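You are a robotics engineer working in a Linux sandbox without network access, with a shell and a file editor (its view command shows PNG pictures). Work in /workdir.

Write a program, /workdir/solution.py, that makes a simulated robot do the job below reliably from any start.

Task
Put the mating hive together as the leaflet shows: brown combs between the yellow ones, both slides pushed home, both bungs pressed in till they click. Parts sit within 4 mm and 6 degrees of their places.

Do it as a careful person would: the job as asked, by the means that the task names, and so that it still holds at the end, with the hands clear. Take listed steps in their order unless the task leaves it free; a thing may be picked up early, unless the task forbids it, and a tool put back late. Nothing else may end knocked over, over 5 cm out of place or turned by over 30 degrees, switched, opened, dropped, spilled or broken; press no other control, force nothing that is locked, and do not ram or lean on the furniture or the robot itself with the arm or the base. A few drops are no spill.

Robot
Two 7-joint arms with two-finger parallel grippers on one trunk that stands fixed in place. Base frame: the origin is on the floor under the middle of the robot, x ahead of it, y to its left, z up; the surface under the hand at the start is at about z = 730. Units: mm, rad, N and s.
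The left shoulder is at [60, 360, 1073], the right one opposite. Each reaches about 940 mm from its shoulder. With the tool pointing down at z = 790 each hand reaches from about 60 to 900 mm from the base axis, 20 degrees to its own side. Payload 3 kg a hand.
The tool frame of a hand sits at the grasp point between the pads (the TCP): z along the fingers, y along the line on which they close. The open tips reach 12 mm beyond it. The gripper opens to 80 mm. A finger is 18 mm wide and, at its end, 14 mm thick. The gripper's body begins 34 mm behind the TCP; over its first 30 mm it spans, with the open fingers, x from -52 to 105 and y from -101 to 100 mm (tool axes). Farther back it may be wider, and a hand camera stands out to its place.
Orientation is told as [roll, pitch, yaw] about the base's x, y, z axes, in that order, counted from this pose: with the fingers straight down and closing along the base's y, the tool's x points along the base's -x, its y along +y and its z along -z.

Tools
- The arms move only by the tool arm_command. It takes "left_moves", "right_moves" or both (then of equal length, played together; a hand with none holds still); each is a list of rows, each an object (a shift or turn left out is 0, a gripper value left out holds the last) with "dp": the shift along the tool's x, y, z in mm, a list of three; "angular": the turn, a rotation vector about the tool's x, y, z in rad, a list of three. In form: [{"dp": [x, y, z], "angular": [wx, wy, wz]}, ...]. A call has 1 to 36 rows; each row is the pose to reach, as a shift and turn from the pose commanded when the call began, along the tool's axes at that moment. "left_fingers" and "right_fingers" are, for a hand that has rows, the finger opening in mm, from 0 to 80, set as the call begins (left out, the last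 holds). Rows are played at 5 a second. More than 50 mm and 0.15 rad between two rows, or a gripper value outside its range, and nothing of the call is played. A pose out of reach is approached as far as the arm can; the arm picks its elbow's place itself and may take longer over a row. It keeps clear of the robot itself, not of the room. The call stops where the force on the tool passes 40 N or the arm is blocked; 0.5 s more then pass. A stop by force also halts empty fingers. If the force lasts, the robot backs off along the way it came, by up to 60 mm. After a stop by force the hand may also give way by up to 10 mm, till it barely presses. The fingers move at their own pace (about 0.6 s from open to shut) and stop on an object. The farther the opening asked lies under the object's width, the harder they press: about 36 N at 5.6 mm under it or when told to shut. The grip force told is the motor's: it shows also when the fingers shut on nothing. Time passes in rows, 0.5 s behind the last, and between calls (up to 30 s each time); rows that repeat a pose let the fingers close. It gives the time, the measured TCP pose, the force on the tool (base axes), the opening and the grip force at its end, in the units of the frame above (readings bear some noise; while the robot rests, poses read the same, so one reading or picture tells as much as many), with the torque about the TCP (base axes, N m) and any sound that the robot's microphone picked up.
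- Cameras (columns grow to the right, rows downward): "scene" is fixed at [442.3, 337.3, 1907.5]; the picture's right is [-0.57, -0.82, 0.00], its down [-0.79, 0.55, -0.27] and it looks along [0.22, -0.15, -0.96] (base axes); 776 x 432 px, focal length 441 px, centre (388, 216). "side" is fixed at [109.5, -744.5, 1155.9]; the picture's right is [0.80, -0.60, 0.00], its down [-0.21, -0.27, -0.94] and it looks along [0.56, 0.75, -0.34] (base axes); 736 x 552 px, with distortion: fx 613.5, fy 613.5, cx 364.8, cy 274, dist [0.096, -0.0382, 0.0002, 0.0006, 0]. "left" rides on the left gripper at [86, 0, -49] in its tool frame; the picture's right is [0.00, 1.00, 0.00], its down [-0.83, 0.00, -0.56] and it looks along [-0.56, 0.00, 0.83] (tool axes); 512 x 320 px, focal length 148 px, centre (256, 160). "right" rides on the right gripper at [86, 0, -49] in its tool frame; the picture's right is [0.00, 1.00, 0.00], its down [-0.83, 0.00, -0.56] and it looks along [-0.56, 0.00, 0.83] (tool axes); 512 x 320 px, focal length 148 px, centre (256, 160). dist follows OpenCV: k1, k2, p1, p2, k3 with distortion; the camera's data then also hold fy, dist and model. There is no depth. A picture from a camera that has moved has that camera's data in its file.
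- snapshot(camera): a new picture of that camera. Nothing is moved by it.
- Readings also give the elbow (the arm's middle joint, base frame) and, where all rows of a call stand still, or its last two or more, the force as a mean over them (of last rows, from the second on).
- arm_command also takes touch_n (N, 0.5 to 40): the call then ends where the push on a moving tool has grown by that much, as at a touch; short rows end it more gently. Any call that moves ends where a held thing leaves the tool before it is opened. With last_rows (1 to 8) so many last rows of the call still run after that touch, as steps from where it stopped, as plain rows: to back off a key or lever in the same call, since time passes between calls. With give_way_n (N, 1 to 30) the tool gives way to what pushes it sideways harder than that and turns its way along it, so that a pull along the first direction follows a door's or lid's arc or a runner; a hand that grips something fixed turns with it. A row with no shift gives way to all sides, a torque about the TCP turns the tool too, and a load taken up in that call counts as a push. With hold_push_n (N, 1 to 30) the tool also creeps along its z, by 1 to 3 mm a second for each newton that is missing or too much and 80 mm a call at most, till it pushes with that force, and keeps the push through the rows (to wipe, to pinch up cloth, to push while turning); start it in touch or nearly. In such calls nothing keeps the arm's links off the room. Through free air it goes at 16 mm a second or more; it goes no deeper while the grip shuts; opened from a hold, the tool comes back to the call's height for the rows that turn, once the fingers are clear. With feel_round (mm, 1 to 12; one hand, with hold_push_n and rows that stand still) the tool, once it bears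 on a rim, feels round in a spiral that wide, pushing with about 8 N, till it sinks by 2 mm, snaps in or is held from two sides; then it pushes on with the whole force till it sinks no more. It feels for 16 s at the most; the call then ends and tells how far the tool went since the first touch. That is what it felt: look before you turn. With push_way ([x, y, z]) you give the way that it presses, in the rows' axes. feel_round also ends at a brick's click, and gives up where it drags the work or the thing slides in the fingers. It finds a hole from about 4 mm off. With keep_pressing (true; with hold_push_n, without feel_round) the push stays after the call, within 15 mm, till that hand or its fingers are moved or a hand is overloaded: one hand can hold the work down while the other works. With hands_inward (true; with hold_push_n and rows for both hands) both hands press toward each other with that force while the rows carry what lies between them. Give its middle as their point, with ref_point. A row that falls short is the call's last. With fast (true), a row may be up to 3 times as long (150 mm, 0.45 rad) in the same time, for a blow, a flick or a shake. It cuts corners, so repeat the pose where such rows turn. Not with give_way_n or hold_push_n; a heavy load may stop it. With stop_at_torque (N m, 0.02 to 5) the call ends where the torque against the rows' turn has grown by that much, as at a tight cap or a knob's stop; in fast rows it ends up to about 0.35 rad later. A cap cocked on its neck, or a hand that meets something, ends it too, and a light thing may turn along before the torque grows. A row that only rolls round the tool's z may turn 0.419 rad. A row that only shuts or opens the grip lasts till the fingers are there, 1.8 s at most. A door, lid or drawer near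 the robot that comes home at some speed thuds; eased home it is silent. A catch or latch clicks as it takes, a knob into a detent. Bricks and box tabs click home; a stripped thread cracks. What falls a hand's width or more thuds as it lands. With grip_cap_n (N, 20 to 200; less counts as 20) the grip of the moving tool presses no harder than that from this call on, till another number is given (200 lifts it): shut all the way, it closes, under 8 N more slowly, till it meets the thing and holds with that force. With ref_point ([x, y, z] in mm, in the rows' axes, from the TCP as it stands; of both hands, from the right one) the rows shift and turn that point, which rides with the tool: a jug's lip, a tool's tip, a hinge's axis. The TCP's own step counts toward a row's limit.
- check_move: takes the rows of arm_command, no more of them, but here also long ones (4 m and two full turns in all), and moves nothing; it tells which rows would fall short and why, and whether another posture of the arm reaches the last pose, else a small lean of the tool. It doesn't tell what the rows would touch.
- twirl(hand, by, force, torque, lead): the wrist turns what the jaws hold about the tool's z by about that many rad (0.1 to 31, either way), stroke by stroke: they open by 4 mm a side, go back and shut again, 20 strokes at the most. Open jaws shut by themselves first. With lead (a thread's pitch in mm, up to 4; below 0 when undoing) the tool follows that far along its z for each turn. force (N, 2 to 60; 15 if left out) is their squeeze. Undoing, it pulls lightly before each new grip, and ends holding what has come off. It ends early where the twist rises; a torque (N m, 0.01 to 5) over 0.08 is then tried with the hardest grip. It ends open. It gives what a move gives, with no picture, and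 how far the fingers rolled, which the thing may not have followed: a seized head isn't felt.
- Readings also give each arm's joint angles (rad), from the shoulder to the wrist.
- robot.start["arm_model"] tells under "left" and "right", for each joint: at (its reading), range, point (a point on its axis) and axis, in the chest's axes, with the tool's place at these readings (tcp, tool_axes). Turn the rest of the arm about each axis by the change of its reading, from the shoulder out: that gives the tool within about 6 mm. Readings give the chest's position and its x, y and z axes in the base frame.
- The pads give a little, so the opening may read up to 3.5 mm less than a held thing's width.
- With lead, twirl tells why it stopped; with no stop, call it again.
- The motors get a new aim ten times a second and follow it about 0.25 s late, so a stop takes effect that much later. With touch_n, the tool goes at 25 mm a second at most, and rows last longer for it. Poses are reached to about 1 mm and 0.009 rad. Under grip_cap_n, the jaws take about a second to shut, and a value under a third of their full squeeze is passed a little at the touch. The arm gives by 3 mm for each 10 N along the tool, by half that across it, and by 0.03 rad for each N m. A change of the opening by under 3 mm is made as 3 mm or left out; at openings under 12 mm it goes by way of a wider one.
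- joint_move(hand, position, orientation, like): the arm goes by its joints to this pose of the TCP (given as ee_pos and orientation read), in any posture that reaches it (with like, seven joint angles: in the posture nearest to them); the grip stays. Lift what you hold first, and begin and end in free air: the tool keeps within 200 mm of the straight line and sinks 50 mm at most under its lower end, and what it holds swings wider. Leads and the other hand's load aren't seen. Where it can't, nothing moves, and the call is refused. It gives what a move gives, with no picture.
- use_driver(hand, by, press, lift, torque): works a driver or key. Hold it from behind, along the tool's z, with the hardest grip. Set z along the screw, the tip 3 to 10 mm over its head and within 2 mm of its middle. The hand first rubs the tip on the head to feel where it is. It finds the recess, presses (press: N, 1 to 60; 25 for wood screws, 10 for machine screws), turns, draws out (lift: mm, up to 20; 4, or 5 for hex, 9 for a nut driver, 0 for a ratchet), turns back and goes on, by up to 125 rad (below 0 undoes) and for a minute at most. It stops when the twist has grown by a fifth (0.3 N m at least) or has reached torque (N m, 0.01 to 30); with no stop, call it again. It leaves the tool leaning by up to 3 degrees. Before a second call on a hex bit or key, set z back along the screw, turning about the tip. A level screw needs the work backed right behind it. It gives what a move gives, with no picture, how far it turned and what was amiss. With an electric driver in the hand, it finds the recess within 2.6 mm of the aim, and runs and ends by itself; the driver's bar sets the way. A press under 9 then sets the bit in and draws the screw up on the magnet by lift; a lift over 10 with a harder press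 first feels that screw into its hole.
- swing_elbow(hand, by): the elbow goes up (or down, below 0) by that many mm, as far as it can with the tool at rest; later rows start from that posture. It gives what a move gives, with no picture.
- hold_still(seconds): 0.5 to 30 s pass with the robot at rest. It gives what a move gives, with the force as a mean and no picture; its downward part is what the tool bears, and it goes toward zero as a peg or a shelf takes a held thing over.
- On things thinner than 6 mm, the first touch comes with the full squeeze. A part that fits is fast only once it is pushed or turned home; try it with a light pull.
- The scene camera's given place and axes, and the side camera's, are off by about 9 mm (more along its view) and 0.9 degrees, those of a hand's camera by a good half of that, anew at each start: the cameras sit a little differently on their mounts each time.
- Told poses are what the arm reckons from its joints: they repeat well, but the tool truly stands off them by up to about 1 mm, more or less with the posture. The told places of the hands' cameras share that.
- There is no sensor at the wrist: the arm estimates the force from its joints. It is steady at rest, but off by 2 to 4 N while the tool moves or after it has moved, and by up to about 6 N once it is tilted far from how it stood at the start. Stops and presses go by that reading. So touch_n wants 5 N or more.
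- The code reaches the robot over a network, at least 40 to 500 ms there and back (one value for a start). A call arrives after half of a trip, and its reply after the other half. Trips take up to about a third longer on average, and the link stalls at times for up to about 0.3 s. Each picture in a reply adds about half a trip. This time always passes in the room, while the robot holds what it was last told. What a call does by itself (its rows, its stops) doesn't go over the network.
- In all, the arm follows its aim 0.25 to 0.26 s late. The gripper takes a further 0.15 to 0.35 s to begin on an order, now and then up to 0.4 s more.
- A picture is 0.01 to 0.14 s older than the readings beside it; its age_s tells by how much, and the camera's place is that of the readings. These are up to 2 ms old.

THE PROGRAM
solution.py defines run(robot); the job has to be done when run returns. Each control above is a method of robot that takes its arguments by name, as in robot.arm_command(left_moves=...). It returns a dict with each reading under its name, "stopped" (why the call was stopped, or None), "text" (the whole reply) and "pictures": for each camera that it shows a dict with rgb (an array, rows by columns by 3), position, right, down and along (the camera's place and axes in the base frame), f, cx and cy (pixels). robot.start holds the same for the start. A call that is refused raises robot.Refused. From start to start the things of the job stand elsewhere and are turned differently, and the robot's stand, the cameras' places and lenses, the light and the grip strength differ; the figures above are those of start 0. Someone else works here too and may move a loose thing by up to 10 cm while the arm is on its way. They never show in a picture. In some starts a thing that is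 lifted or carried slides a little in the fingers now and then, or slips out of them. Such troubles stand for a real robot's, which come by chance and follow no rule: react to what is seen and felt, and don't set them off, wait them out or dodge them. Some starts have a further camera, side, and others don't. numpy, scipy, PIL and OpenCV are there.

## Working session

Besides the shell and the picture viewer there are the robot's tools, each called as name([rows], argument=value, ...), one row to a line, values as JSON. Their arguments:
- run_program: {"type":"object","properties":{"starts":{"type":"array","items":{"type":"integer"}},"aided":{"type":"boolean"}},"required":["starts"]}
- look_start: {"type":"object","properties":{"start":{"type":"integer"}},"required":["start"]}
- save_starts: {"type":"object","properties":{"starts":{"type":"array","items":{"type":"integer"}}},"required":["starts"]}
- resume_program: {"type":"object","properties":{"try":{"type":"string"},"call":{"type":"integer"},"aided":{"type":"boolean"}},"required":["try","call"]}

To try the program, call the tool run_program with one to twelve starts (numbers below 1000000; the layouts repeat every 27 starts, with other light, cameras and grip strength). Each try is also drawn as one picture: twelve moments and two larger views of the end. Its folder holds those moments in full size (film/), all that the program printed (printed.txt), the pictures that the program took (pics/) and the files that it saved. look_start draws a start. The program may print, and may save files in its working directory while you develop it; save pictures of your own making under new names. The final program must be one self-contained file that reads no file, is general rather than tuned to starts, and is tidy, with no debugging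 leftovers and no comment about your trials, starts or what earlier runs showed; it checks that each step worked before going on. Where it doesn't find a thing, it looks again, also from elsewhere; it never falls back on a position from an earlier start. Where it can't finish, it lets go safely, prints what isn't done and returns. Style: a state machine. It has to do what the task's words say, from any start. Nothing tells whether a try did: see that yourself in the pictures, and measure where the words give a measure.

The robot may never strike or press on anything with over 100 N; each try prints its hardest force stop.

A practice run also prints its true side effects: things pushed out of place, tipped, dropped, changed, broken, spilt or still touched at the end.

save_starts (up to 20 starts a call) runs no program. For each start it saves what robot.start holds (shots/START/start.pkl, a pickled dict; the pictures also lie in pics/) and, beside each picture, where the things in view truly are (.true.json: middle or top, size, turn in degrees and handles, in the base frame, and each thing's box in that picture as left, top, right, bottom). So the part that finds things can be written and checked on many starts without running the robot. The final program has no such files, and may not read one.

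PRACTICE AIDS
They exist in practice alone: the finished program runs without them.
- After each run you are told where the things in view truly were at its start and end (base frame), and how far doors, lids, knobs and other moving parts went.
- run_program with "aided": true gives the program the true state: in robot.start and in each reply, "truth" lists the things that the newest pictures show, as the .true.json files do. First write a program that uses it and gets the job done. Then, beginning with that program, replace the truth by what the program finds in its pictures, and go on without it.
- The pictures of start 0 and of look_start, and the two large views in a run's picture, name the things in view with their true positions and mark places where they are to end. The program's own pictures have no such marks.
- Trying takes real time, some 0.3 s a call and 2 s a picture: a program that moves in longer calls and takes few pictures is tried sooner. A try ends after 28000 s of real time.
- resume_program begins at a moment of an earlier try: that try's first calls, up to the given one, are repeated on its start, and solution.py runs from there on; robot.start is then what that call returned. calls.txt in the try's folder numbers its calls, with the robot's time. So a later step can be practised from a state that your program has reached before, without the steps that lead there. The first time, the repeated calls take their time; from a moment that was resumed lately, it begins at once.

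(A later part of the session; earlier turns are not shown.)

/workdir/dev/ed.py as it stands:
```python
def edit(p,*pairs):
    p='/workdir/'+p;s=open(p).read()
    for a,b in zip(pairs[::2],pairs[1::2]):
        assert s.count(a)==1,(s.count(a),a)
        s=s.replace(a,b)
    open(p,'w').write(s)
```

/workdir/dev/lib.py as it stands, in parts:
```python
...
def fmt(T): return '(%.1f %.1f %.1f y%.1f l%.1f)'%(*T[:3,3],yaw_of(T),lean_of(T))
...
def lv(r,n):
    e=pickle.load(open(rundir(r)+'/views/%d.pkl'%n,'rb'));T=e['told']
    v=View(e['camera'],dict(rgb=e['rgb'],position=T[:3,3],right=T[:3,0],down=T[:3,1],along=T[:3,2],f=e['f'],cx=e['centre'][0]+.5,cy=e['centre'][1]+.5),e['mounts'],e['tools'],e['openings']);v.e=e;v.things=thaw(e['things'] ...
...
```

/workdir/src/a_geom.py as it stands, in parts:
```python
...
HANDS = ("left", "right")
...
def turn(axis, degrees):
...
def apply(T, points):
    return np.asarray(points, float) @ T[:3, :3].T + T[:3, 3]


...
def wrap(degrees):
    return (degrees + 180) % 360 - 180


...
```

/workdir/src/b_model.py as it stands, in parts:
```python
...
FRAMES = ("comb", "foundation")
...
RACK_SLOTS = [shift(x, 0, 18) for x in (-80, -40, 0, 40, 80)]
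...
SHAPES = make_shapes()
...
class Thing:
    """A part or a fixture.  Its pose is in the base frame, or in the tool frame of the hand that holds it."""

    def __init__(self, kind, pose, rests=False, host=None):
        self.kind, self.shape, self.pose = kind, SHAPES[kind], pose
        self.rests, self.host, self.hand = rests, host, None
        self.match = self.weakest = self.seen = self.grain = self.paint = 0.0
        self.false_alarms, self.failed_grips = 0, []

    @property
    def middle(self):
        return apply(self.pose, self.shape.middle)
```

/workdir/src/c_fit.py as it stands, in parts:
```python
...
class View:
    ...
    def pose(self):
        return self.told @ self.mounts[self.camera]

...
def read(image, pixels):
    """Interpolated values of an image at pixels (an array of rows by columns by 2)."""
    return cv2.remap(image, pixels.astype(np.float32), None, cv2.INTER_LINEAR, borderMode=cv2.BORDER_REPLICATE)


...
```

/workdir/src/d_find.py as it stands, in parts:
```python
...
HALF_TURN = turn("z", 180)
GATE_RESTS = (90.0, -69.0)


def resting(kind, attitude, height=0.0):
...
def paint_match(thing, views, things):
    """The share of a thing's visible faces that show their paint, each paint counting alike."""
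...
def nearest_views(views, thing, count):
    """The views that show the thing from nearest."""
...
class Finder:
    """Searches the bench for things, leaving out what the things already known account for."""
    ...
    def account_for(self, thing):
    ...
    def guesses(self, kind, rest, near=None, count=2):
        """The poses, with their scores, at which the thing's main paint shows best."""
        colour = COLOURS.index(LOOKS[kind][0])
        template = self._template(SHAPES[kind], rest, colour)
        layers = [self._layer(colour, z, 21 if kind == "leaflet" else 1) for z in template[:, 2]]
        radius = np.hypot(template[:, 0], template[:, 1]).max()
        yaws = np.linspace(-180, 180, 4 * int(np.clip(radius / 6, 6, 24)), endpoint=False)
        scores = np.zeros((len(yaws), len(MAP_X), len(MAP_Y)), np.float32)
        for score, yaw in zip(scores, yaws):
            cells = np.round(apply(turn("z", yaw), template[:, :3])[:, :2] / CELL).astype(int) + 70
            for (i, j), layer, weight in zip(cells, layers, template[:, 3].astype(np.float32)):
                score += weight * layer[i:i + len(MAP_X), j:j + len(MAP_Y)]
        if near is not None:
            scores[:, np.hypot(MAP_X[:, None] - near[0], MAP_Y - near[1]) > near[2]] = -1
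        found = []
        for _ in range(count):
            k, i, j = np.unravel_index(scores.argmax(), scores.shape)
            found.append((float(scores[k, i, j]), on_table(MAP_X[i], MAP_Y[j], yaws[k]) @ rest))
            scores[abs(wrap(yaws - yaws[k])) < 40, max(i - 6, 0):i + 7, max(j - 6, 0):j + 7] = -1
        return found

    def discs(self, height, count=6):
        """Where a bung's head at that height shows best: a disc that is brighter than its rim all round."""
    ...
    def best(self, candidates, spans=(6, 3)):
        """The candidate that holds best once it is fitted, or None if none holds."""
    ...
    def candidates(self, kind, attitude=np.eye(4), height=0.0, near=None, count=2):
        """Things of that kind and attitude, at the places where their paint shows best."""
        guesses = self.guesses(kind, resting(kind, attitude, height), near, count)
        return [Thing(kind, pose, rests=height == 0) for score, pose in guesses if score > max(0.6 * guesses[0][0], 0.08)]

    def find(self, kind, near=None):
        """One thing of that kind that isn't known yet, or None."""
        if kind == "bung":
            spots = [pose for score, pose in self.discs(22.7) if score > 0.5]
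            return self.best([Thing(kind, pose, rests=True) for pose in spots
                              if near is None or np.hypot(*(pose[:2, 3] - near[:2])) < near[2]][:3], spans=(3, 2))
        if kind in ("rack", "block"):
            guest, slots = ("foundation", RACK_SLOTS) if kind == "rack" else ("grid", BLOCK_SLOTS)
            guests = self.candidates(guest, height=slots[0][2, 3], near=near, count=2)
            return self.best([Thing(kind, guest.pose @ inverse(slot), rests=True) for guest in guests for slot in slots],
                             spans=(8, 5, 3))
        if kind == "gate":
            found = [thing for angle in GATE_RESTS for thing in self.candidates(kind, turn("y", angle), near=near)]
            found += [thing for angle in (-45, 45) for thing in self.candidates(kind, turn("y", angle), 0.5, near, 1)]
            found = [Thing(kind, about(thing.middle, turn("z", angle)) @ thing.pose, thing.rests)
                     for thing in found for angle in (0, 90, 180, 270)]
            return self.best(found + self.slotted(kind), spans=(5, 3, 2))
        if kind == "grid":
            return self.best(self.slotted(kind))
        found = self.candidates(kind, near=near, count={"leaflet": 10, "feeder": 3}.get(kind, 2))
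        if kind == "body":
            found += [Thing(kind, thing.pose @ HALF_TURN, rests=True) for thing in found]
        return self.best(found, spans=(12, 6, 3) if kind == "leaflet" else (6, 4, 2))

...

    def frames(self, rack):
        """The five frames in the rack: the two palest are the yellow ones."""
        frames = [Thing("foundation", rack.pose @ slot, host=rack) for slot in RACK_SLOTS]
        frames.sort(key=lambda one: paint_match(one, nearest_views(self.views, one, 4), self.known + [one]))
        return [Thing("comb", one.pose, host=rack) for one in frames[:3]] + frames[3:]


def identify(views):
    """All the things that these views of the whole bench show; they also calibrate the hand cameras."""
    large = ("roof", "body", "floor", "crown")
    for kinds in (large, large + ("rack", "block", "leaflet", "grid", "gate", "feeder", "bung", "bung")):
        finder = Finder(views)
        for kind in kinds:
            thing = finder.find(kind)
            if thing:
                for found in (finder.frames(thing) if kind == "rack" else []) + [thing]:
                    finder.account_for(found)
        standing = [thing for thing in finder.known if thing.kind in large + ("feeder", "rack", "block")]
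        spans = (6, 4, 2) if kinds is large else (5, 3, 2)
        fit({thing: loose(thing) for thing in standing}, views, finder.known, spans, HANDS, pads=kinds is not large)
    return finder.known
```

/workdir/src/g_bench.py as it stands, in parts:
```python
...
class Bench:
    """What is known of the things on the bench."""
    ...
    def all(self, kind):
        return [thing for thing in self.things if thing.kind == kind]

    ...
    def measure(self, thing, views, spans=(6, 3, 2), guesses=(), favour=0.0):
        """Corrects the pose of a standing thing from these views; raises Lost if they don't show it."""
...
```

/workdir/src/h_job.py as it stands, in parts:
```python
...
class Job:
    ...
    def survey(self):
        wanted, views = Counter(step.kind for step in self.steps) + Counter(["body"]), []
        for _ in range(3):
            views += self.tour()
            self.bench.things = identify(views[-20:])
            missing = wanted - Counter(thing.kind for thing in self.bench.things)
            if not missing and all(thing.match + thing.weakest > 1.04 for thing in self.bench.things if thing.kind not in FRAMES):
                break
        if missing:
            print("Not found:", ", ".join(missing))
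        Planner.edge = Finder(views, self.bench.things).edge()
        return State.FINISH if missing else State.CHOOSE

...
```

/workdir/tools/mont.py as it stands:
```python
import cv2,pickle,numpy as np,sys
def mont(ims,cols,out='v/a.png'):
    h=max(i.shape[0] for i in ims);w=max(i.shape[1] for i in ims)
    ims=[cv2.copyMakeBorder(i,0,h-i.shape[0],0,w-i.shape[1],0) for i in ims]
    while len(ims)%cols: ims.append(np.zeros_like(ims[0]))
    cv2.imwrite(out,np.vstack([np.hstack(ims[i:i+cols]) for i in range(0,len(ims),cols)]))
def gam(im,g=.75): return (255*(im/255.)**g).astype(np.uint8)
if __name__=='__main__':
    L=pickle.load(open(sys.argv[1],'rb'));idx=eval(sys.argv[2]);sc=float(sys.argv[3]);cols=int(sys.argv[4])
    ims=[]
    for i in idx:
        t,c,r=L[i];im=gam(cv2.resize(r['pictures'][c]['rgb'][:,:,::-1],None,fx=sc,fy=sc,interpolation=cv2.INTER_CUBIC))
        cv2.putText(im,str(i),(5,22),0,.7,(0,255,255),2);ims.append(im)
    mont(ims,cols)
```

View /tmp/a.png

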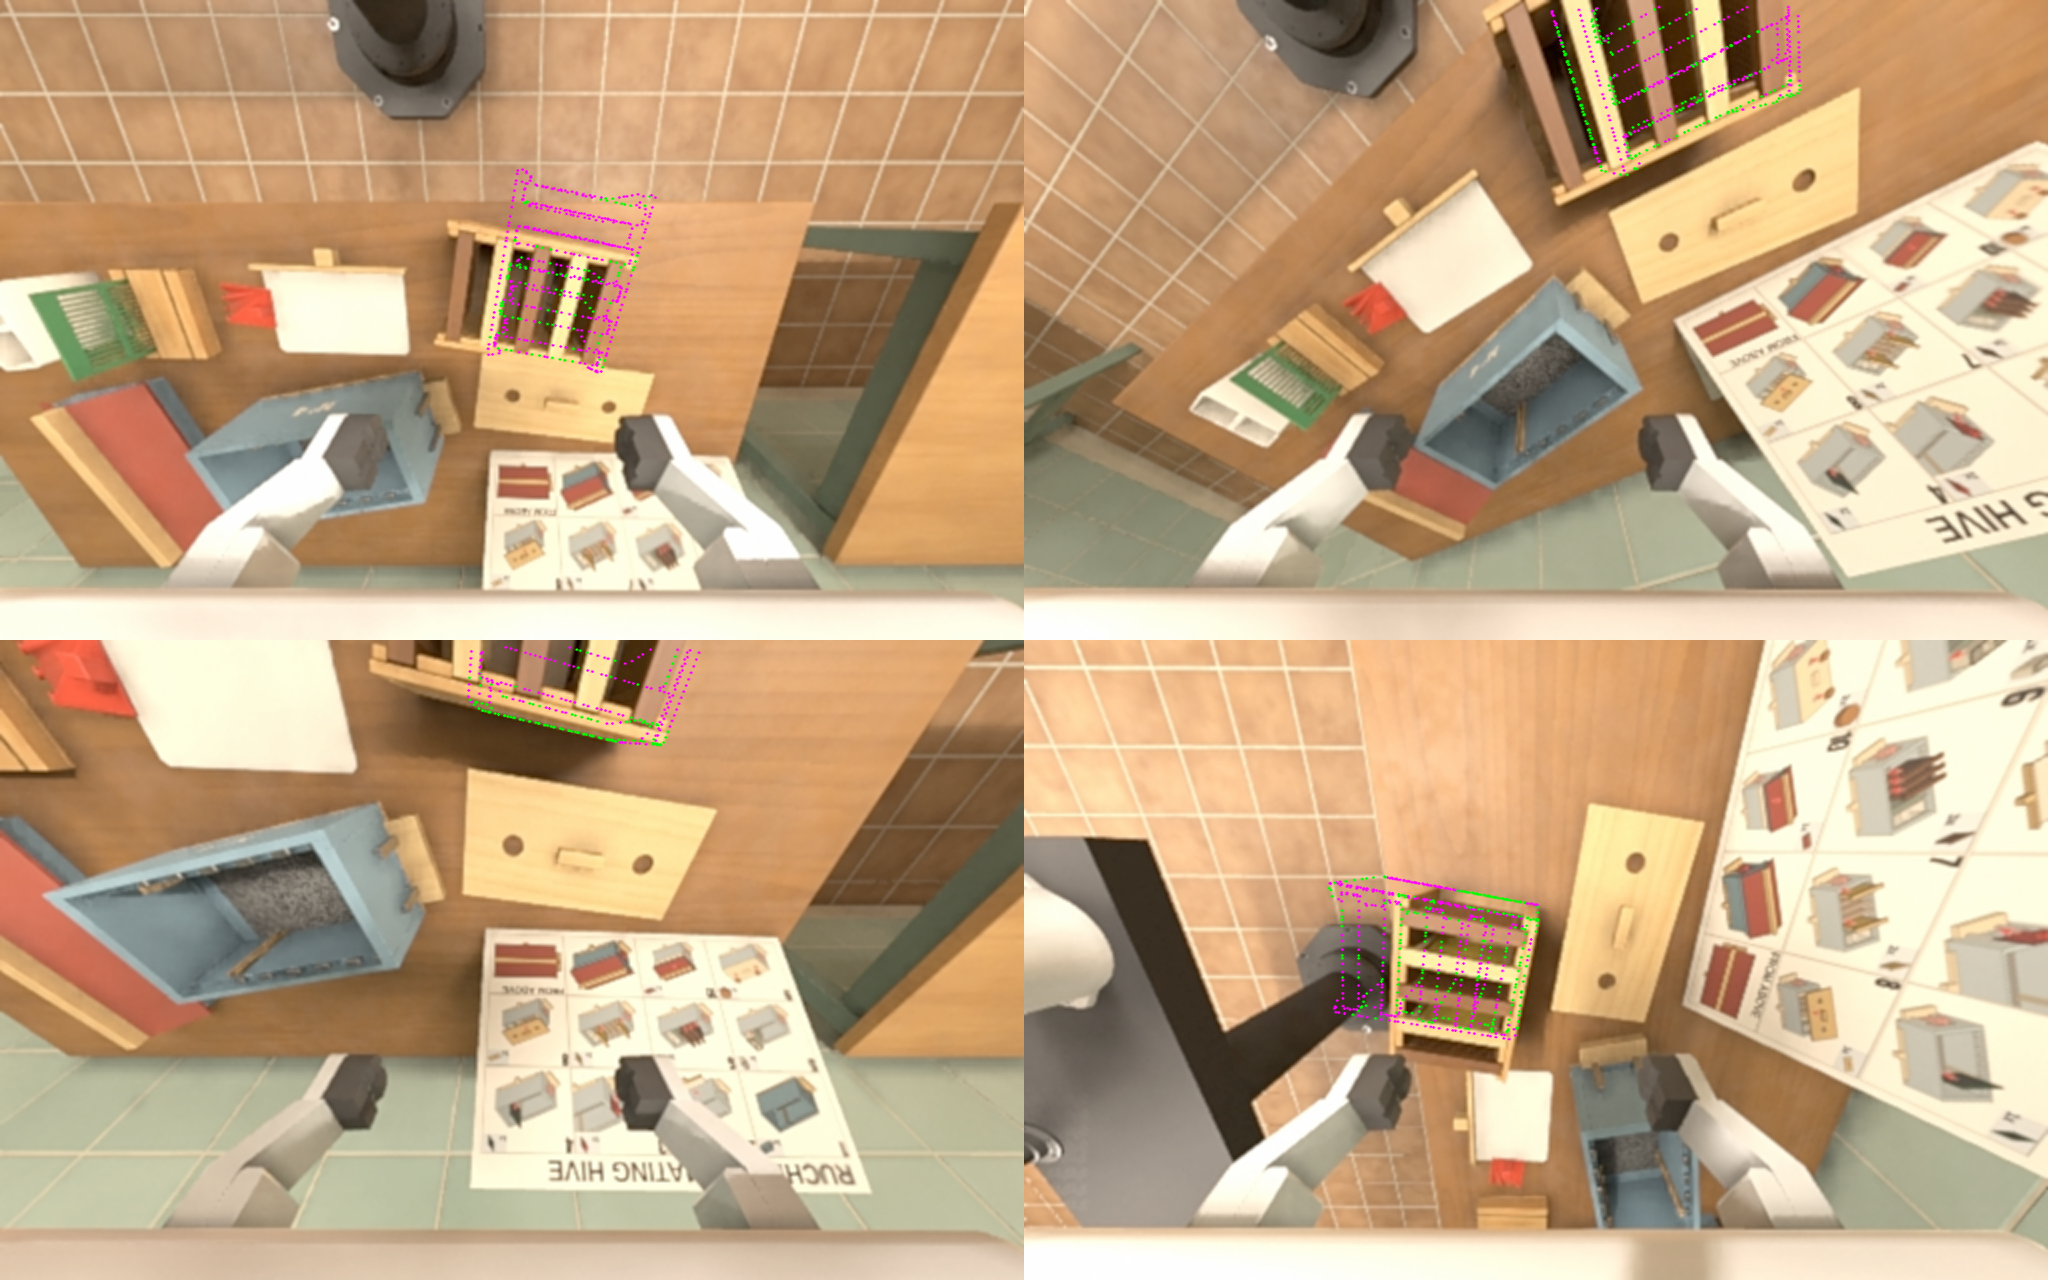

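```bash
cd /workdir; grep -v '^     #' runs/044_start227/log.txt | sed -n '/brown comb 2/,/crown board/p' | cut -c1-200 | head -190
```

```text
PLAN [brown comb 2] #217 502s cpu111
   plan comb left (642.2 353.8 748.0 y-12.4 l0.0) -> (731.4 54.4 759.0 y-90.2 l0.0) grip [ 0.  0. 90.]  tilt 0
APPROACH [brown comb 2] #217 502s cpu111
   see v[220, 221] rack m0.37 w0.32 n456 g1.1 d[-0. -0.  0.] 0.0deg err[-22.3  36.3   0.2] yaw-11/-101 tilt0
brown comb 2: the rack isn't where it was
RECOVER [brown comb 2] #221 511s cpu112
   TRUE [('comb', [634.0, 406.0, 794.0], -101.0, 0), ('comb', [619.0, 327.0, 794.0], -101.0, 0), ('comb', [605.0, 248.0, 794.0], -101.0, 0), ('rack', [619.0, 327.0, 783.0], -101.0, 0)]
SEARCH [brown comb 2] #223 515s cpu112
   see v[239, 247] roof m0.78 w0.75 n1087 g2.0 d[-0.  -0.2 -0. ] 0.0deg err[ 0.2 -0.7 -0.3] yaw-168/-169 tilt0
   see v[232, 239] body m0.74 w0.73 n1909 g1.6 d[-0.4 -1.1  0. ] 0.2deg err[-0.  -0.5  0.5] yaw-90/-90 tilt0
   see v[228, 239] crown m0.83 w0.80 n688 g2.5 d[-0.  -0.1 -0. ] 0.0deg err[ 0.9 -0.1  0. ] yaw-98/-98 tilt0
   see v[247, 230] block m0.79 w0.74 n514 g2.2 d[ 0.7 -0.4  0. ] 0.0deg err[-1.  -0.9 -0.1] yaw-90/-91 tilt0
   see v[228, 241] leaflet m0.70 w0.60 n530 g2.6 d[-0.1 -0.6  1. ] 0.1deg 
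   see v[239, 228] bung m0.71 w0.59 n62 g2.2 d[-0.  0.  0.] 0.0deg err[-1.3  0.1  0.2] yaw0/-21 tilt0
   see v[228, 230] bung m0.65 w0.59 n70 g2.2 d[-0. -0.  0.] 0.0deg err[-0.9  0.2  0.2] yaw0/15 tilt0
   miss floor out 0.0 aside 0.0 deg 0.0 True
   miss gate out 0.0 aside 0.0 deg 0.0 True
   miss grid out 0.0 aside 0.0 deg 0.0 True
   miss feeder out 0.0 aside 0.0 deg 0.0 True
   found rack (619.5 327.4 730.0 y-100.6 l0.0) m0.59 w0.48 err[0.5 0.4 0.3] yaw-100/-101 tilt0
CHOOSE [brown comb 2] #248 559s cpu116
PLAN [brown comb 2] #248 559s cpu116
   plan comb left (610.6 281.8 748.0 y-101.8 l0.0) -> (731.0 53.3 759.0 y-90.0 l0.0) grip [ 0.  0. 90.]  tilt 0
APPROACH [brown comb 2] #248 559s cpu116
   see v[250, 251] rack m0.62 w0.56 n459 g1.0 d[ 0.4 -0.5 -0. ] 0.1deg err[ 1.  -0.2  0.3] yaw-100/-101 tilt0
   see v[250, 251] comb m0.24 w0.18 n79 g0.9 d[ 0. -0.  0.] 0.0deg err[ 6.  33.3  0. ] yaw-101/-101 tilt0
brown comb 2: the comb isn't where it was
RECOVER [brown comb 2] #251 566s cpu116
   TRUE [('comb', [634.0, 406.0, 794.0], -101.0, 0), ('comb', [619.0, 327.0, 794.0], -101.0, 0), ('comb', [605.0, 248.0, 794.0], -101.0, 0)]
SEARCH [brown comb 2] #253 569s cpu116
   fallen v[257, 259, 261, 263] comb (612.0 284.0 748.2 y-100.8 l1.9) m0.73 w0.56 p0.69 err[ 7.3 37.4  0.2] yaw-100/-101 tilt0 True
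   miss floor out 0.0 aside 0.0 deg 0.0 True
   miss gate out 0.0 aside 0.0 deg 0.0 True
   miss grid out 0.0 aside 0.0 deg 0.0 True
   miss feeder out 0.0 aside 0.0 deg 0.0 True
   found comb (612.0 284.0 748.2 y-100.8 l1.9) m0.73 w0.56 err[ 7.3 37.4  0.2] yaw-100/-101 tilt0
CHOOSE [brown comb 2] #263 587s cpu129
PLAN [brown comb 2] #263 587s cpu129
   plan comb left (612.0 284.0 748.2 y-100.8 l1.9) -> (731.0 53.3 759.0 y-90.0 l0.0) grip [ 0.  0. 96.]  tilt 0
APPROACH [brown comb 2] #263 587s cpu129
   see v[265, 266] rack m0.64 w0.57 n461 g1.0 d[-0.1 -0.2  0. ] 0.1deg err[ 0.9 -0.3  0.3] yaw-100/-101 tilt0
   see v[265, 266] comb m0.78 w0.58 n82 g1.0 d[-0.5  0.   0.2] 0.3deg err[ 6.6 37.3  0.4] yaw-100/-101 tilt0
GRIP [brown comb 2] #266 606s cpu129
   see v[268] rack m0.61 w0.42 n445 g0.7 d[ 0.1 -0.1  0. ] 0.1deg err[ 1.  -0.4  0.3] yaw-100/-101 tilt0
   see v[268] comb m0.79 w0.58 n83 g0.7 d[0.6 0.  0.3] 0.6deg err[ 7.3 37.2  0.7] yaw-100/-101 tilt0
CARRY [brown comb 2] #270 614s cpu130
INSERT [brown comb 2] #272 620s cpu130
   see v[273, 274] comb(held) m0.74 w0.69 n114 g0.7 d[-1.1  1.1  1.5] 1.0deg err[ 127.5 -193.3  125.9] yaw-89/-101 tilt0
   see v[273, 274] body m0.73 w0.69 n613 g1.2 d[-0. -0.  0.] 0.1deg err[-0.1 -0.5  0.5] yaw-89/-90 tilt0
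   see v[277, 278] comb(held) m0.74 w0.63 n72 g0.6 d[0. 0. 0.] 0.0deg err[ 125.8 -194.6   29.6] yaw-90/-101 tilt0
   see v[277, 278] body m0.72 w0.62 n650 g0.7 d[ 0.  -0.3  0. ] 0.0deg err[-0.1 -0.8  0.5] yaw-89/-90 tilt0
   see v[280, 281] comb(held) m0.78 w0.59 n58 g0.6 d[ 0.  0. -0.] 0.0deg err[ 126.1 -195.1   13.1] yaw-90/-101 tilt0
   see v[280, 281] body m0.70 w0.57 n660 g0.6 d[-0.   0.   0.1] 0.0deg err[-0.1 -0.8  0.6] yaw-89/-90 tilt0
RELEASE [brown comb 2] #282 634s cpu131
CHECK [brown comb 2] #284 637s cpu131
   see v[285, 286] body m0.73 w0.67 n688 g0.8 d[-0.   0.1 -0. ] 0.0deg err[-0.1 -0.7  0.6] yaw-89/-90 tilt0
   see v[285, 286] comb m0.79 w0.57 n105 g0.8 d[-0.8 -0.1  0.4] 0.3deg err[ 125.1 -195.1   11.5] yaw-90/-101 tilt0
   miss comb out 0.4 aside 0.7 deg 0.3 True
   miss comb out 0.4 aside 0.7 deg 0.3 True
CHOOSE [brown comb 2] #286 637s cpu131
PLAN [brown comb 1] #286 637s cpu131
   plan comb left (619.1 320.2 748.0 y-101.8 l0.0) -> (730.9 88.0 759.0 y-89.9 l0.0) grip [ 0.  0. 90.]  tilt 0
APPROACH [brown comb 1] #286 637s cpu131
   see v[288, 289] rack m0.64 w0.59 n454 g1.0 d[ 0.  -0.3 -0. ] 0.0deg err[ 1.  -0.7  0.3] yaw-100/-101 tilt0
   see v[288, 289] comb m0.32 w0.25 n81 g1.0 d[-0.  0.  0.] 0.0deg err[ 0.2 -7.1  0. ] yaw-101/-101 tilt0
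brown comb 1: the comb isn't where it was
RECOVER [brown comb 1] #289 641s cpu131
   TRUE [('comb', [634.0, 405.0, 794.0], -101.0, 0), ('comb', [619.0, 327.0, 794.0], -101.0, 0), ('comb', [605.0, 248.0, 794.0], -101.0, 0)]
SEARCH [brown comb 1] #291 644s cpu131
   miss floor out 0.0 aside 0.0 deg 0.0 True
   miss gate out -0.0 aside 0.0 deg 0.0 True
   miss grid out -0.0 aside 0.0 deg 0.0 True
   miss feeder out 0.0 aside 0.0 deg 0.0 True
   miss comb out 0.0 aside 0.0 deg 0.0 True
   found comb (618.8 323.0 747.9 y-101.2 l2.0) m0.77 w0.57 err[ 0.1 -2.4 -0.1] yaw-101/-101 tilt0
CHOOSE [brown comb 1] #293 644s cpu131
PLAN [brown comb 1] #293 644s cpu131
   plan comb left (618.8 323.0 747.9 y-101.2 l2.0) -> (730.9 88.0 759.0 y-89.9 l0.0) grip [ 0.  0. 96.]  tilt 0
APPROACH [brown comb 1] #293 644s cpu131
   see v[295, 296] rack m0.65 w0.63 n468 g1.0 d[-0.  -0.1  0. ] 0.1deg err[ 0.9 -0.8  0.3] yaw-100/-101 tilt0
   see v[295, 296] comb m0.76 w0.56 n80 g1.0 d[ 1.  -0.1  0.3] 1.0deg err[ 1.  -2.6  0.2] yaw-100/-101 tilt0
GRIP [brown comb 1] #296 646s cpu131
   see v[298] rack m0.63 w0.51 n446 g0.7 d[-0.1 -0.   0. ] 0.0deg err[ 0.8 -0.8  0.3] yaw-100/-101 tilt0
   see v[298] comb m0.76 w0.55 n79 g0.7 d[-0.2 -0.  -0.3] 0.3deg err[ 0.8 -2.7 -0.1] yaw-100/-101 tilt0
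CARRY [brown comb 1] #300 654s cpu132
INSERT [brown comb 1] #302 660s cpu132
   see v[303, 304] comb(held) m0.66 w0.58 n105 g0.7 d[-0.9  0.2  0.2] 0.4deg err[ 0.9 -3.1 -0.8] yaw-90/-90 tilt2
   see v[303, 304] body m0.73 w0.69 n618 g1.2 d[ 0.2  0.2 -0. ] 0.0deg err[ 0.1 -0.5  0.5] yaw-89/-90 tilt0
   see v[307, 308] comb(held) m0.75 w0.60 n62 g0.6 d[ 0. -0.  0.] 0.0deg err[ 1.2 -2.4  0.3] yaw-89/-90 tilt3
   see v[307, 308] body m0.71 w0.62 n599 g0.7 d[-0.1 -0.2  0. ] 0.1deg err[ 0.1 -0.7  0.5] yaw-89/-90 tilt0
   see v[310, 311] comb(held) m0.76 w0.51 n45 g0.6 d[-0.  0.  0.] 0.0deg err[ 1.1 -3.  -0.3] yaw-90/-90 tilt3
   see v[310, 311] body m0.71 w0.59 n568 g0.6 d[ 0.1 -0.1  0. ] 0.0deg err[ 0.2 -0.8  0.6] yaw-89/-90 tilt0
RELEASE [brown comb 1] #312 673s cpu132
CHECK [brown comb 1] #314 677s cpu132
   see v[315, 316] body m0.73 w0.69 n643 g0.8 d[-0.3  0.1 -0. ] 0.0deg err[-0.1 -0.6  0.5] yaw-89/-90 tilt0
   see v[315, 316] comb m0.78 w0.56 n97 g0.8 d[-0.5 -0.2  0.2] 0.0deg err[-0.6 -1.1  0.2] yaw-89/-90 tilt0
   miss comb out 0.2 aside 0.5 deg 0.0 True
   miss comb out 0.2 aside 0.5 deg 0.0 True
CHOOSE [brown comb 1] #316 677s cpu132
PLAN [brown comb 3] #316 677s cpu132
   plan comb left (635.5 398.0 748.0 y-101.9 l0.0) -> (730.9 18.1 759.0 y-89.9 l0.0) grip [ 0.  0. 90.]  tilt 0
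APPROACH [brown comb 3] #316 677s cpu133
   see v[318, 319] rack m0.66 w0.62 n497 g1.0 d[ 0.2 -0.1 -0. ] 0.1deg err[ 1.  -0.9  0.3] yaw-100/-101 tilt0
   see v[318, 319] comb m0.24 w0.19 n77 g0.9 d[ 0. -0.  0.] 0.0deg err[ 1.5 -7.   0. ] yaw-101/-101 tilt0
brown comb 3: the comb isn't where it was
RECOVER [brown comb 3] #319 681s cpu133
   TRUE [('comb', [634.0, 405.0, 794.0], -101.0, 0), ('comb', [731.0, 89.0, 805.0], -90.0, 0), ('comb', [605.0, 248.0, 794.0], -101.0, 0)]
SEARCH [brown comb 3] #321 684s cpu133
   miss floor out 0.0 aside 0.0 deg 0.0 True
   miss gate out -0.0 aside 0.0 deg 0.0 True
   miss grid out -0.0 aside 0.0 deg 0.0 True
   miss feeder out -0.0 aside 0.0 deg 0.0 True
   miss comb out 0.0 aside 0.0 deg 0.0 True
   miss comb out 0.0 aside 0.0 deg 0.0 True
   found comb (634.3 401.4 747.9 y-101.2 l2.0) m0.74 w0.54 err[ 0.5 -1.9 -0.2] yaw-101/-101 tilt0
CHOOSE [brown comb 3] #323 684s cpu133
PLAN [brown comb 3] #323 684s cpu133
   plan comb left (634.3 401.4 747.9 y-101.2 l2.0) -> (730.9 18.1 759.0 y-89.9 l0.0) grip [ 0.  0. 90.]  tilt 0
APPROACH [brown comb 3] #323 684s cpu133
   see v[325, 326] rack m0.63 w0.58 n498 g1.0 d[ 0.1 -0.1  0. ] 0.1deg err[ 1.1 -1.   0.3] yaw-100/-101 tilt0
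   see v[325, 326] comb m0.71 w0.54 n76 g0.9 d[ 1.3 -0.4  0.5] 1.1deg err[ 1.8 -2.4  0.3] yaw-100/-101 tilt0
GRIP [brown comb 3] #326 686s cpu133
   see v[328] rack m0.63 w0.51 n445 g0.8 d[ 0.1  0.  -0. ] 0.1deg err[ 1.2 -1.   0.3] yaw-100/-101 tilt0
   see v[328] comb m0.74 w0.56 n81 g0.7 d[-0.6  0.3 -0.7] 0.7deg err[ 1.5 -2.1 -0.4] yaw-100/-101 tilt0
CARRY [brown comb 3] #330 694s cpu133
INSERT [brown comb 3] #332 702s cpu133
   see v[333, 334] comb(held) m0.73 w0.69 n109 g0.6 d[-0.5  1.1  0.8] 1.4deg err[ 1.2 -1.8 -0.9] yaw-89/-90 tilt2
   see v[333, 334] body m0.73 w0.69 n617 g1.2 d[ 0. -0. -0.] 0.0deg err[-0.1 -0.7  0.5] yaw-89/-90 tilt0
   see v[337, 338] comb(held) m0.75 w0.58 n61 g0.5 d[ 0. -0.  0.] 0.0deg err[ 1.8 -1.9 -1.2] yaw-89/-90 tilt1
   see v[337, 338] body m0.69 w0.59 n632 g0.6 d[ 0.1 -0.   0.1] 0.0deg err[-0.  -0.7  0.6] yaw-89/-90 tilt0
   see v[340, 341] comb(held) m0.77 w0.53 n45 g0.5 d[ 0.  0. -0.] 0.0deg err[ 1.3 -2.  -0.6] yaw-89/-90 tilt1
   see v[340, 341] body m0.67 w0.54 n574 g0.5 d[-0.2 -0.1  0. ] 0.0deg err[-0.2 -0.8  0.7] yaw-89/-90 tilt0
RELEASE [brown comb 3] #342 715s cpu134
CHECK [brown comb 3] #344 718s cpu134
   see v[345, 346] body m0.73 w0.66 n696 g0.7 d[-0.2 -0.2 -0. ] 0.0deg err[-0.4 -1.   0.6] yaw-89/-90 tilt0
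   see v[345, 346] comb m0.77 w0.57 n103 g0.7 d[-0.7  0.1  0.1] 0.2deg err[-0.1 -1.2  0.3] yaw-89/-90 tilt0
   miss comb out 0.1 aside 0.9 deg 0.2 True
   miss comb out 0.1 aside 0.9 deg 0.2 True
CHOOSE [brown comb 3] #346 718s cpu134
PLAN [yellow frame by the grid] #346 718s cpu134
   plan foundation left (603.0 241.2 748.0 y-101.8 l0.0) -> (730.7 -17.3 759.1 y-89.9 l0.0) grip [ 0.  0. 98.]  tilt 0
APPROACH [yellow frame by the grid] #346 718s cpu134
   see v[348, 349] rack m0.63 w0.58 n507 g1.0 d[-0.3  0.4  0. ] 0.1deg err[ 0.9 -0.7  0.3] yaw-100/-101 tilt0
   see v[348, 349] foundation m0.24 w0.24 n94 g1.1 d[-0.  0.  0.] 0.0deg err[ -24.4 -124.4    0. ] yaw-101/-101 tilt0
yellow frame by the grid: the foundation isn't where it was
RECOVER [yellow frame by the grid] #349 722s cpu134
   TRUE [('foundation', [730.0, 54.0, 805.0], -90.0, 0), ('foundation', [627.0, 366.0, 794.0], -101.0, 0)]
SEARCH [yellow frame by the grid] #351 725s cpu134
   fallen v[355, 357, 359, 361] foundation (730.2 50.3 759.8 y-90.1 l1.9) m0.77 w0.69 p0.34 err[ 0.1 -2.2  0.7] yaw-90/-90 tilt0 False
   fallen v[364, 366, 368, 370] foundation (729.8 52.4 759.2 y-90.0 l0.5) m0.77 w0.71 p0.62 err[-0.3 -1.3  0.2] yaw-89/-90 tilt0 True
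   miss floor out -0.0 aside 0.0 deg 0.0 True
   miss gate out -0.0 aside 0.0 deg 0.0 True
   miss grid out -0.0 aside 0.0 deg 0.0 True
   miss feeder out -0.0 aside 0.0 deg 0.0 True
   miss comb out -0.0 aside 0.0 deg 0.0 True
   miss comb out -0.0 aside 0.0 deg 0.0 True
   miss comb out 0.0 aside 0.0 deg 0.0 True
   found foundation (729.8 52.4 759.2 y-90.0 l0.5) m0.77 w0.71 err[-0.3 -1.3  0.2] yaw-89/-90 tilt0
CHOOSE [yellow frame by the grid] #370 778s cpu161
PLAN [yellow frame by the grid] #370 778s cpu161
   plan foundation right (729.8 52.4 759.2 y-90.0 l0.5) -> (730.7 -17.3 759.1 y-89.9 l0.0) grip [  0.   0. 100.]  tilt 10
APPROACH [yellow frame by the grid] #370 778s cpu161
   see v[373, 374] foundation m0.81 w0.50 n52 g1.0 d[ 0.  -1.  -0.8] 2.5deg err[-0.3 -2.3 -0.6] yaw-90/-90 tilt0
GRIP [yellow frame by the grid] #374 803s cpu161
   see v[376] foundation m0.82 w0.50 n44 g0.7 d[-0.  -0.2 -0. ] 0.1deg err[-0.3 -2.4 -0.6] yaw-90/-90 tilt0
CARRY [yellow frame by the grid] #378 811s cpu161
INSERT [yellow frame by the grid] #380 816s cpu161
   see v[381, 382] foundation(held) m0.74 w0.62 n125 g0.7 d[-1.3  1.2  0.4] 2.2deg err[ 0.6 -0.8 -1.1] yaw-90/-90 tilt3
   see v[381, 382] body m0.74 w0.66 n595 g1.1 d[-0.4  0.6 -0.1] 0.1deg err[-0.8 -0.4  0.5] yaw-90/-90 tilt0
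   see v[385, 386] foundation(held) m0.70 w0.55 n66 g0.6 d[ 0.  0. -0.] 0.0deg err[ 1.  -1.1 -1.2] yaw-90/-90 tilt1
   see v[385, 386] body m0.73 w0.60 n579 g0.7 d[ 0.2  0.3 -0. ] 0.0deg err[-0.6 -0.1  0.4] yaw-90/-90 tilt0
   see v[388, 389] foundation(held) m0.75 w0.58 n54 g0.6 d[0. 0. 0.] 0.0deg err[ 1.9 -0.  -0.6] yaw-90/-90 tilt2
   see v[388, 389] body m0.74 w0.61 n555 g0.6 d[ 0.1 -0.2  0.1] 0.0deg err[-0.5 -0.3  0.5] yaw-90/-90 tilt0
RELEASE [yellow frame by the grid] #390 827s cpu162
CHECK [yellow frame by the grid] #392 831s cpu162
   see v[393, 394] body m0.72 w0.58 n677 g0.8 d[-0.1  0.2 -0. ] 0.0deg err[-0.6 -0.1  0.5] yaw-90/-90 tilt0
   see v[393, 394] foundation m0.82 w0.54 n93 g0.8 d[-0.5 -0.2 -0.3] 0.1deg err[-0.2 -0.6 -0.3] yaw-90/-90 tilt0
   miss foundation out -0.3 aside 0.6 deg 0.1 True
   miss foundation out -0.3 aside 0.6 deg 0.1 True
CHOOSE [yellow frame by the grid] #394 831s cpu162
PLAN [yellow frame by the entrance] #394 831s cpu162
   plan foundation left (627.4 359.1 748.0 y-101.9 l0.0) -> (730.5 123.6 759.0 y-90.1 l0.0) grip [ 0.  0. 98.]  tilt 0
APPROACH [yellow frame by the entrance] #394 831s cpu162
   see v[397, 398] rack m0.65 w0.55 n562 g1.0 d[ 0.1 -0.2 -0. ] 0.1deg err[ 1.  -0.8  0.3] yaw-100/-101 tilt0
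   see v[397, 398] foundation m0.16 w0.07 n88 g1.2 d[0. 0. 0.] 0.0deg err[ 0.4 -7.1  0. ] yaw-101/-101 tilt0
yellow frame by the entrance: the foundation isn't where it was
RECOVER [yellow frame by the entrance] #398 840s cpu163
   TRUE [('foundation', [730.0, -16.0, 805.0], -90.0, 0), ('foundation', [627.0, 366.0, 794.0], -101.0, 0)]
SEARCH [yellow frame by the entrance] #400 843s cpu163
   miss floor out 0.0 aside 0.0 deg 0.0 True
```

```bash
cd /workdir; cp -r src src_bak_7; cat > /tmp/e.py <<'E'
exec(open('dev/ed.py').read())
edit('src/d_find.py',
'''GATE_RESTS = (90.0, -69.0)
''','''GATE_RESTS = (90.0, -69.0)
REVERSIBLE = ("body", "roof", "crown", "feeder", "grid", *FRAMES)  # Their main paint looks the same after half a turn.
''',
'''        yaws = np.linspace(-180, 180, 4 * int(np.clip(radius / 6, 6, 24)), endpoint=False)
''','''        yaws = np.linspace(-180, 180, 4 * int(np.clip(radius / 6, 6, 24)), endpoint=False)
        period = 180 if kind in REVERSIBLE else 360
        yaws = yaws[yaws < period - 180.1]
''',
'''            scores[abs(wrap(yaws - yaws[k])) < 40, max(i - 6, 0):i + 7, max(j - 6, 0):j + 7] = -1
''','''            scores[(yaws - yaws[k] + 40) % period < 80, max(i - 6, 0):i + 7, max(j - 6, 0):j + 7] = -1
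''',
'''        """One thing of that kind that isn't known yet, or None."""
        if kind == "bung":
            spots = [pose for score, pose in self.discs(22.7) if score > 0.5]
            return self.best([Thing(kind, pose, rests=True) for pose in spots
                              if near is None or np.hypot(*(pose[:2, 3] - near[:2])) < near[2]][:3], spans=(3, 2))
''','''        """One thing of that kind that isn't known yet, or None; more guesses are tried if the first ones fit poorly."""
        found = self._among_guesses(kind, near, 2)
        return found if found and found.is_sure else max(found, self._among_guesses(kind, near, 7), key=credit)

    def _among_guesses(self, kind, near, count):
        if kind == "bung":
            spots = [pose for score, pose in self.discs(22.7, count + 4) if score > 0.5]
            return self.best([Thing(kind, pose, rests=True) for pose in spots
                              if near is None or np.hypot(*(pose[:2, 3] - near[:2])) < near[2]][:count + 1], spans=(3, 2))
''',
'''near=near, count=2)
            return self.best([Thing(kind, guest''','''near=near, count=count)
            return self.best([Thing(kind, guest''',
'''self.candidates(kind, turn("y", angle), near=near)]''','''self.candidates(kind, turn("y", angle), 0, near, 1 + count // 2)]''',
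'''count={"leaflet": 10, "feeder": 3}.get(kind, 2))''','''count=count + 8 * (kind == "leaflet"))''',
'''    def frames(self, rack):
        """The five frames in the rack: the two palest are the yellow ones."""
        frames = [Thing("foundation", rack.pose @ slot, host=rack) for slot in RACK_SLOTS]
        frames.sort(key=lambda one: paint_match(one, nearest_views(self.views, one, 4), self.known + [one]))
        return [Thing("comb", one.pose, host=rack) for one in frames[:3]] + frames[3:]

''','''
def tell_apart(frames, views, things):
    """Deals out the kinds of these frames anew: the palest are the yellow ones."""
    def paleness(frame):
        trial = Thing("foundation", frame.pose)
        return paint_match(trial, nearest_views(views, trial, 4), things) + 0.05 * FRAMES.index(frame.kind)

    for frame, kind in zip(sorted(frames, key=paleness), sorted(frame.kind for frame in frames)):
        frame.kind, frame.shape = kind, SHAPES[kind]

''',
'''        finder = Finder(views)
        for kind in kinds:
            thing = finder.find(kind)
            if thing:
                for found in (finder.frames(thing) if kind == "rack" else []) + [thing]:
                    finder.account_for(found)
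''','''        finder, frames = Finder(views), []
        for thing in filter(None, map(finder.find, kinds)):
            finder.account_for(thing)
            if thing.kind == "rack":
                frames = [Thing(FRAMES[k % 2], thing.pose @ slot, host=thing) for k, slot in enumerate(RACK_SLOTS)]
                for one in frames:
                    finder.account_for(one)
''',
'''    return finder.known''','''    for one, slot in zip(frames, RACK_SLOTS):
        one.pose = one.host.pose @ slot
    tell_apart(frames, views, finder.known)
    return finder.known''',
'''    def paleness(frame):
        trial = Thing("foundation", frame.pose)
        return paint_match(trial, nearest_views(views, trial, 4), things) + 0.05 * FRAMES.index(frame.kind)

    for frame, kind in zip(sorted(frames, key=paleness), sorted(frame.kind for frame in frames)):
        frame.kind, frame.shape = kind, SHAPES[kind]
''','''    def paleness(one):
        trial = Thing("foundation", one.pose)
        return paint_match(trial, nearest_views(views, trial, 4), things) + 0.05 * FRAMES.index(one.kind)

    for one, kind in zip(sorted(frames, key=paleness), sorted(one.kind for one in frames)):
        one.kind, one.shape = kind, SHAPES[kind]
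''')
edit('src/b_model.py','''    @property
    def middle(self):
        return apply(self.pose, self.shape.middle)
''','''    @property
    def middle(self):
        return apply(self.pose, self.shape.middle)

    @property
    def is_sure(self):
        """Whether its last fit leaves no doubt."""
        return self.match + self.weakest > 1.04
''')
edit('src/h_job.py','all(thing.match + thing.weakest > 1.04 for thing','all(thing.is_sure for thing')
E
python /tmp/e.py; cat dev/cal.py | head -20; cat > /tmp/r1.py <<'E'
exec(open('/workdir/dev/lib.py').read())
r='044_start227'
V=[lv(r,n) for n in (4,6,8,10,12,15,17,19,21,23)];m={c:np.eye(4) for c in HANDS+('scene',)}
for v in V:v.mounts=m
t0=time.time()
th=identify(V)
print(time.time()-t0)
for t in th: print(t.kind,fmt(t.pose),'m%.2f w%.2f p%.2f'%(t.match,t.weakest,t.paint))
E
OMP_NUM_THREADS=1 python /tmp/r1.py; ls runs | wc -l; ls runs/*/state/24.pkl | wc -l
```

```text
exec(open('/workdir/dev/lib.py').read())
np.set_printoptions(precision=2,suppress=True,linewidth=200)
R=pickle.load(open('dev/calruns.pkl','rb'))
def survey(r):
    m=pickle.load(open('runs/%s/state/24.pkl'%r,'rb'))['mounts'];V=[lv(r,n) for n in (4,6,8,10,12,15,17,19,21,23)]
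    for v in V:v.mounts=m
    return V
if __name__=='__main__':
  for it in range(2):
    rows=[]
    for s,r in R.items():
        V=survey(r)
        for h in (V[:5],V[5:]):
            acc=[]
            for v in h:
                g=Pads(v,6);k=g.merits.argmax(1);o=g.offsets[np.arange(len(k)),k];acc.append(o.reshape(7,8))
            rows.append(np.median(np.vstack(acc),0))
    rows=np.array(rows);print(np.median(rows,0),rows.std(0));print(g.across[:8])
    break
  print(rows[:12])
32.80722188949585
roof (930.1 -300.2 730.0 y-168.6 l0.0) m0.77 w0.75 p0.82
body (852.4 40.4 730.0 y-78.7 l0.0) m0.71 w0.68 p0.71
floor (601.4 51.7 730.0 y-91.8 l0.0) m0.80 w0.74 p0.83
crown (815.9 385.8 730.0 y-98.1 l0.0) m0.83 w0.74 p0.81
rack (620.0 326.2 730.0 y-100.7 l0.1) m0.67 w0.53 p0.50
comb (634.8 404.9 748.0 y-100.7 l0.1) m0.00 w0.00 p0.00
foundation (627.4 365.6 748.0 y-100.7 l0.1) m0.00 w0.00 p0.00
comb (620.0 326.2 748.0 y-100.7 l0.1) m0.00 w0.00 p0.00
foundation (612.6 286.9 748.0 y-100.7 l0.1) m0.00 w0.00 p0.00
comb (605.2 247.6 748.0 y-100.7 l0.1) m0.00 w0.00 p0.00
block (661.8 -188.5 730.0 y-91.1 l0.0) m0.79 w0.74 p0.50
leaflet (928.9 477.1 729.0 y-91.6 l0.0) m0.63 w0.44 p0.76
grid (660.6 -213.2 735.2 y-90.9 l1.7) m0.83 w0.73 p0.52
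gate (649.9 -116.1 732.0 y78.6 l90.0) m0.74 w0.64 p0.83
feeder (652.6 -298.9 730.0 y-82.0 l0.0) m0.79 w0.77 p0.63
bung (713.6 -368.5 730.0 y0.1 l0.0) m0.74 w0.56 p0.50
bung (626.9 -427.6 730.0 y-0.1 l0.0) m0.72 w0.54 p0.50
168
111
```

```bash
cd /workdir; ls -d runs/*/state/24.pkl | cut -d/ -f2 | cut -d_ -f1 | uniq -c | tr '\n' ' '; ( OMP_NUM_THREADS=1 timeout 560 python dev/t_sv.py 043 044 ) 2>&1 | tail -30
```

```text
      4 024       6 026       4 027      10 028       6 029       4 030       3 031      12 032      12 033      12 037       4 039       6 040       3 041       3 042      11 043      11 044 body [1.17 1.26 1.31 1.32 1.34 1.34] [0.46 0.46 0.49]
floor [1.53 1.54 1.55 1.55 1.55 1.55] [0.79 0.8  0.81]
gate [1.21 1.26 1.27 1.3  1.32 1.39] [0.37 0.39 0.44]
grid [1.27 1.3  1.41 1.45 1.45 1.46] [0.5  0.57 0.57]
feeder [1.37 1.37 1.39 1.39 1.4  1.43] [0.64 0.69 0.7 ]
comb [0. 0. 0. 0. 0. 0.] [0. 0. 0.]
foundation [0. 0. 0. 0. 0. 0.] [0. 0. 0.]
crown [1.38 1.45 1.48 1.49 1.49 1.5 ] [0.58 0.67 0.69]
bung [1.05 1.12 1.12 1.13 1.14 1.14] [0.5 0.5 0.5]
roof [1.37 1.38 1.39 1.41 1.41 1.42] [0.57 0.59 0.59]
block [1.28 1.38 1.41 1.41 1.41 1.42] [0.5 0.5 0.5]
rack [1.12 1.12 1.13 1.14 1.16 1.19] [0.5 0.5 0.5]
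leaflet [1.09 1.1  1.12 1.12 1.13 1.13] [0.75 0.75 0.77]
```

```bash
cd /workdir; cat > dev/t_kind.py <<'E'
exec(open('/workdir/dev/lib.py').read())
import re
from multiprocessing import Pool
def one(r):
    L=open('runs/%s/log.txt'%r).read();out=[]
    for m in re.finditer(r'APPROACH \[(?:brown|yellow)[^\n]*\n(?:     #[^\n]*\n)*   see v\[(\d+), (\d+)\] rack',L):
        V=[lv(r,int(n)) for n in m.groups()];B=Bench();B.things=V[0].things;rack=B.all('rack')[0]
        try:B.measure(rack,V)
        except Lost: continue
        fr=[t for t in B.things if t.host is rack]
        p={t:paint_match(Thing('foundation',t.pose),V,B.things) for t in fr}
        out.append((r,m.group(1),[p[t] for t in fr if t.kind=='comb'],[p[t] for t in fr if t.kind!='comb']))
    return out
if __name__=='__main__':
    runs=sorted({d.split('/')[1] for p in sys.argv[1:] for d in glob.glob('runs/%s*/log.txt'%p)})
    with Pool(2) as p: R=sum(p.map(one,runs),[])
    R=[(min(y)-max(b),r,n,np.round(b,2),np.round(y,2)) for r,n,b,y in R if b and y]
    R.sort(key=lambda e:e[0]);print(len(R))
    for e in R[:25]:print(e)
E
OMP_NUM_THREADS=1 timeout 570 python dev/t_kind.py 032 033 037 040 043 044
```

```text
178
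(-0.5019825342788958, '044_start227', '265', array([0.56, 0.05, 0.06]), array([0.06, 0.22]))
(-0.2353400027252455, '044_start227', '250', array([0.29, 0.05, 0.07]), array([0.05, 0.23]))
(0.000593421140911099, '044_start227', '295', array([0.05, 0.05]), array([0.05, 0.35]))
(0.004264595388292269, '044_start227', '288', array([0.05, 0.05]), array([0.05, 0.25]))
(0.016188952454729878, '044_start227', '318', array([0.05]), array([0.06, 0.28]))
(0.018224609859573852, '044_start227', '325', array([0.05]), array([0.06, 0.25]))
(0.020673807467780123, '032_start87', '192', array([0.05]), array([0.4 , 0.07]))
(0.024464038190837104, '033_start117', '198', array([0.05, 0.05]), array([0.07, 0.16]))
(0.034248379255944886, '037_start144', '192', array([0.05, 0.07]), array([0.12, 0.1 ]))
(0.03513099217355564, '033_start117', '167', array([0.05, 0.05, 0.05]), array([0.08, 0.41]))
(0.036512065164784405, '044_start198', '187', array([0.05, 0.05]), array([0.09, 0.11]))
(0.03824371413217753, '037_start125', '264', array([0.05, 0.06]), array([0.1 , 0.21]))
(0.04472902872338075, '043_start212', '230', array([0.05]), array([0.45, 0.09]))
(0.0459594426366224, '044_start222', '200', array([0.05]), array([0.48, 0.09]))
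(0.05510115621270698, '043_start206', '235', array([0.05, 0.05, 0.05]), array([0.1 , 0.44]))
(0.05612324836141795, '032_start78', '219', array([0.05]), array([0.1 , 0.42]))
(0.05650478009354637, '044_start198', '164', array([0.05, 0.05, 0.05]), array([0.1 , 0.51]))
(0.06491025891405719, '037_start123', '226', array([0.05]), array([0.11, 0.19]))
(0.07444314657465903, '033_start114', '212', array([0.05]), array([0.43, 0.12]))
(0.07488971611552364, '044_start232', '195', array([0.05]), array([0.12, 0.35]))
(0.08352076387740073, '043_start203', '275', array([0.05]), array([0.55, 0.14]))
(0.08974251136501857, '037_start126', '223', array([0.05]), array([0.41, 0.14]))
(0.09023882243360917, '037_start123', '202', array([0.05, 0.05]), array([0.14, 0.45]))
(0.09266832951745166, '037_start127', '232', array([0.05]), array([0.14, 0.3 ]))
(0.09282893390121194, '043_start210', '237', array([0.05]), array([0.14, 0.34]))
```

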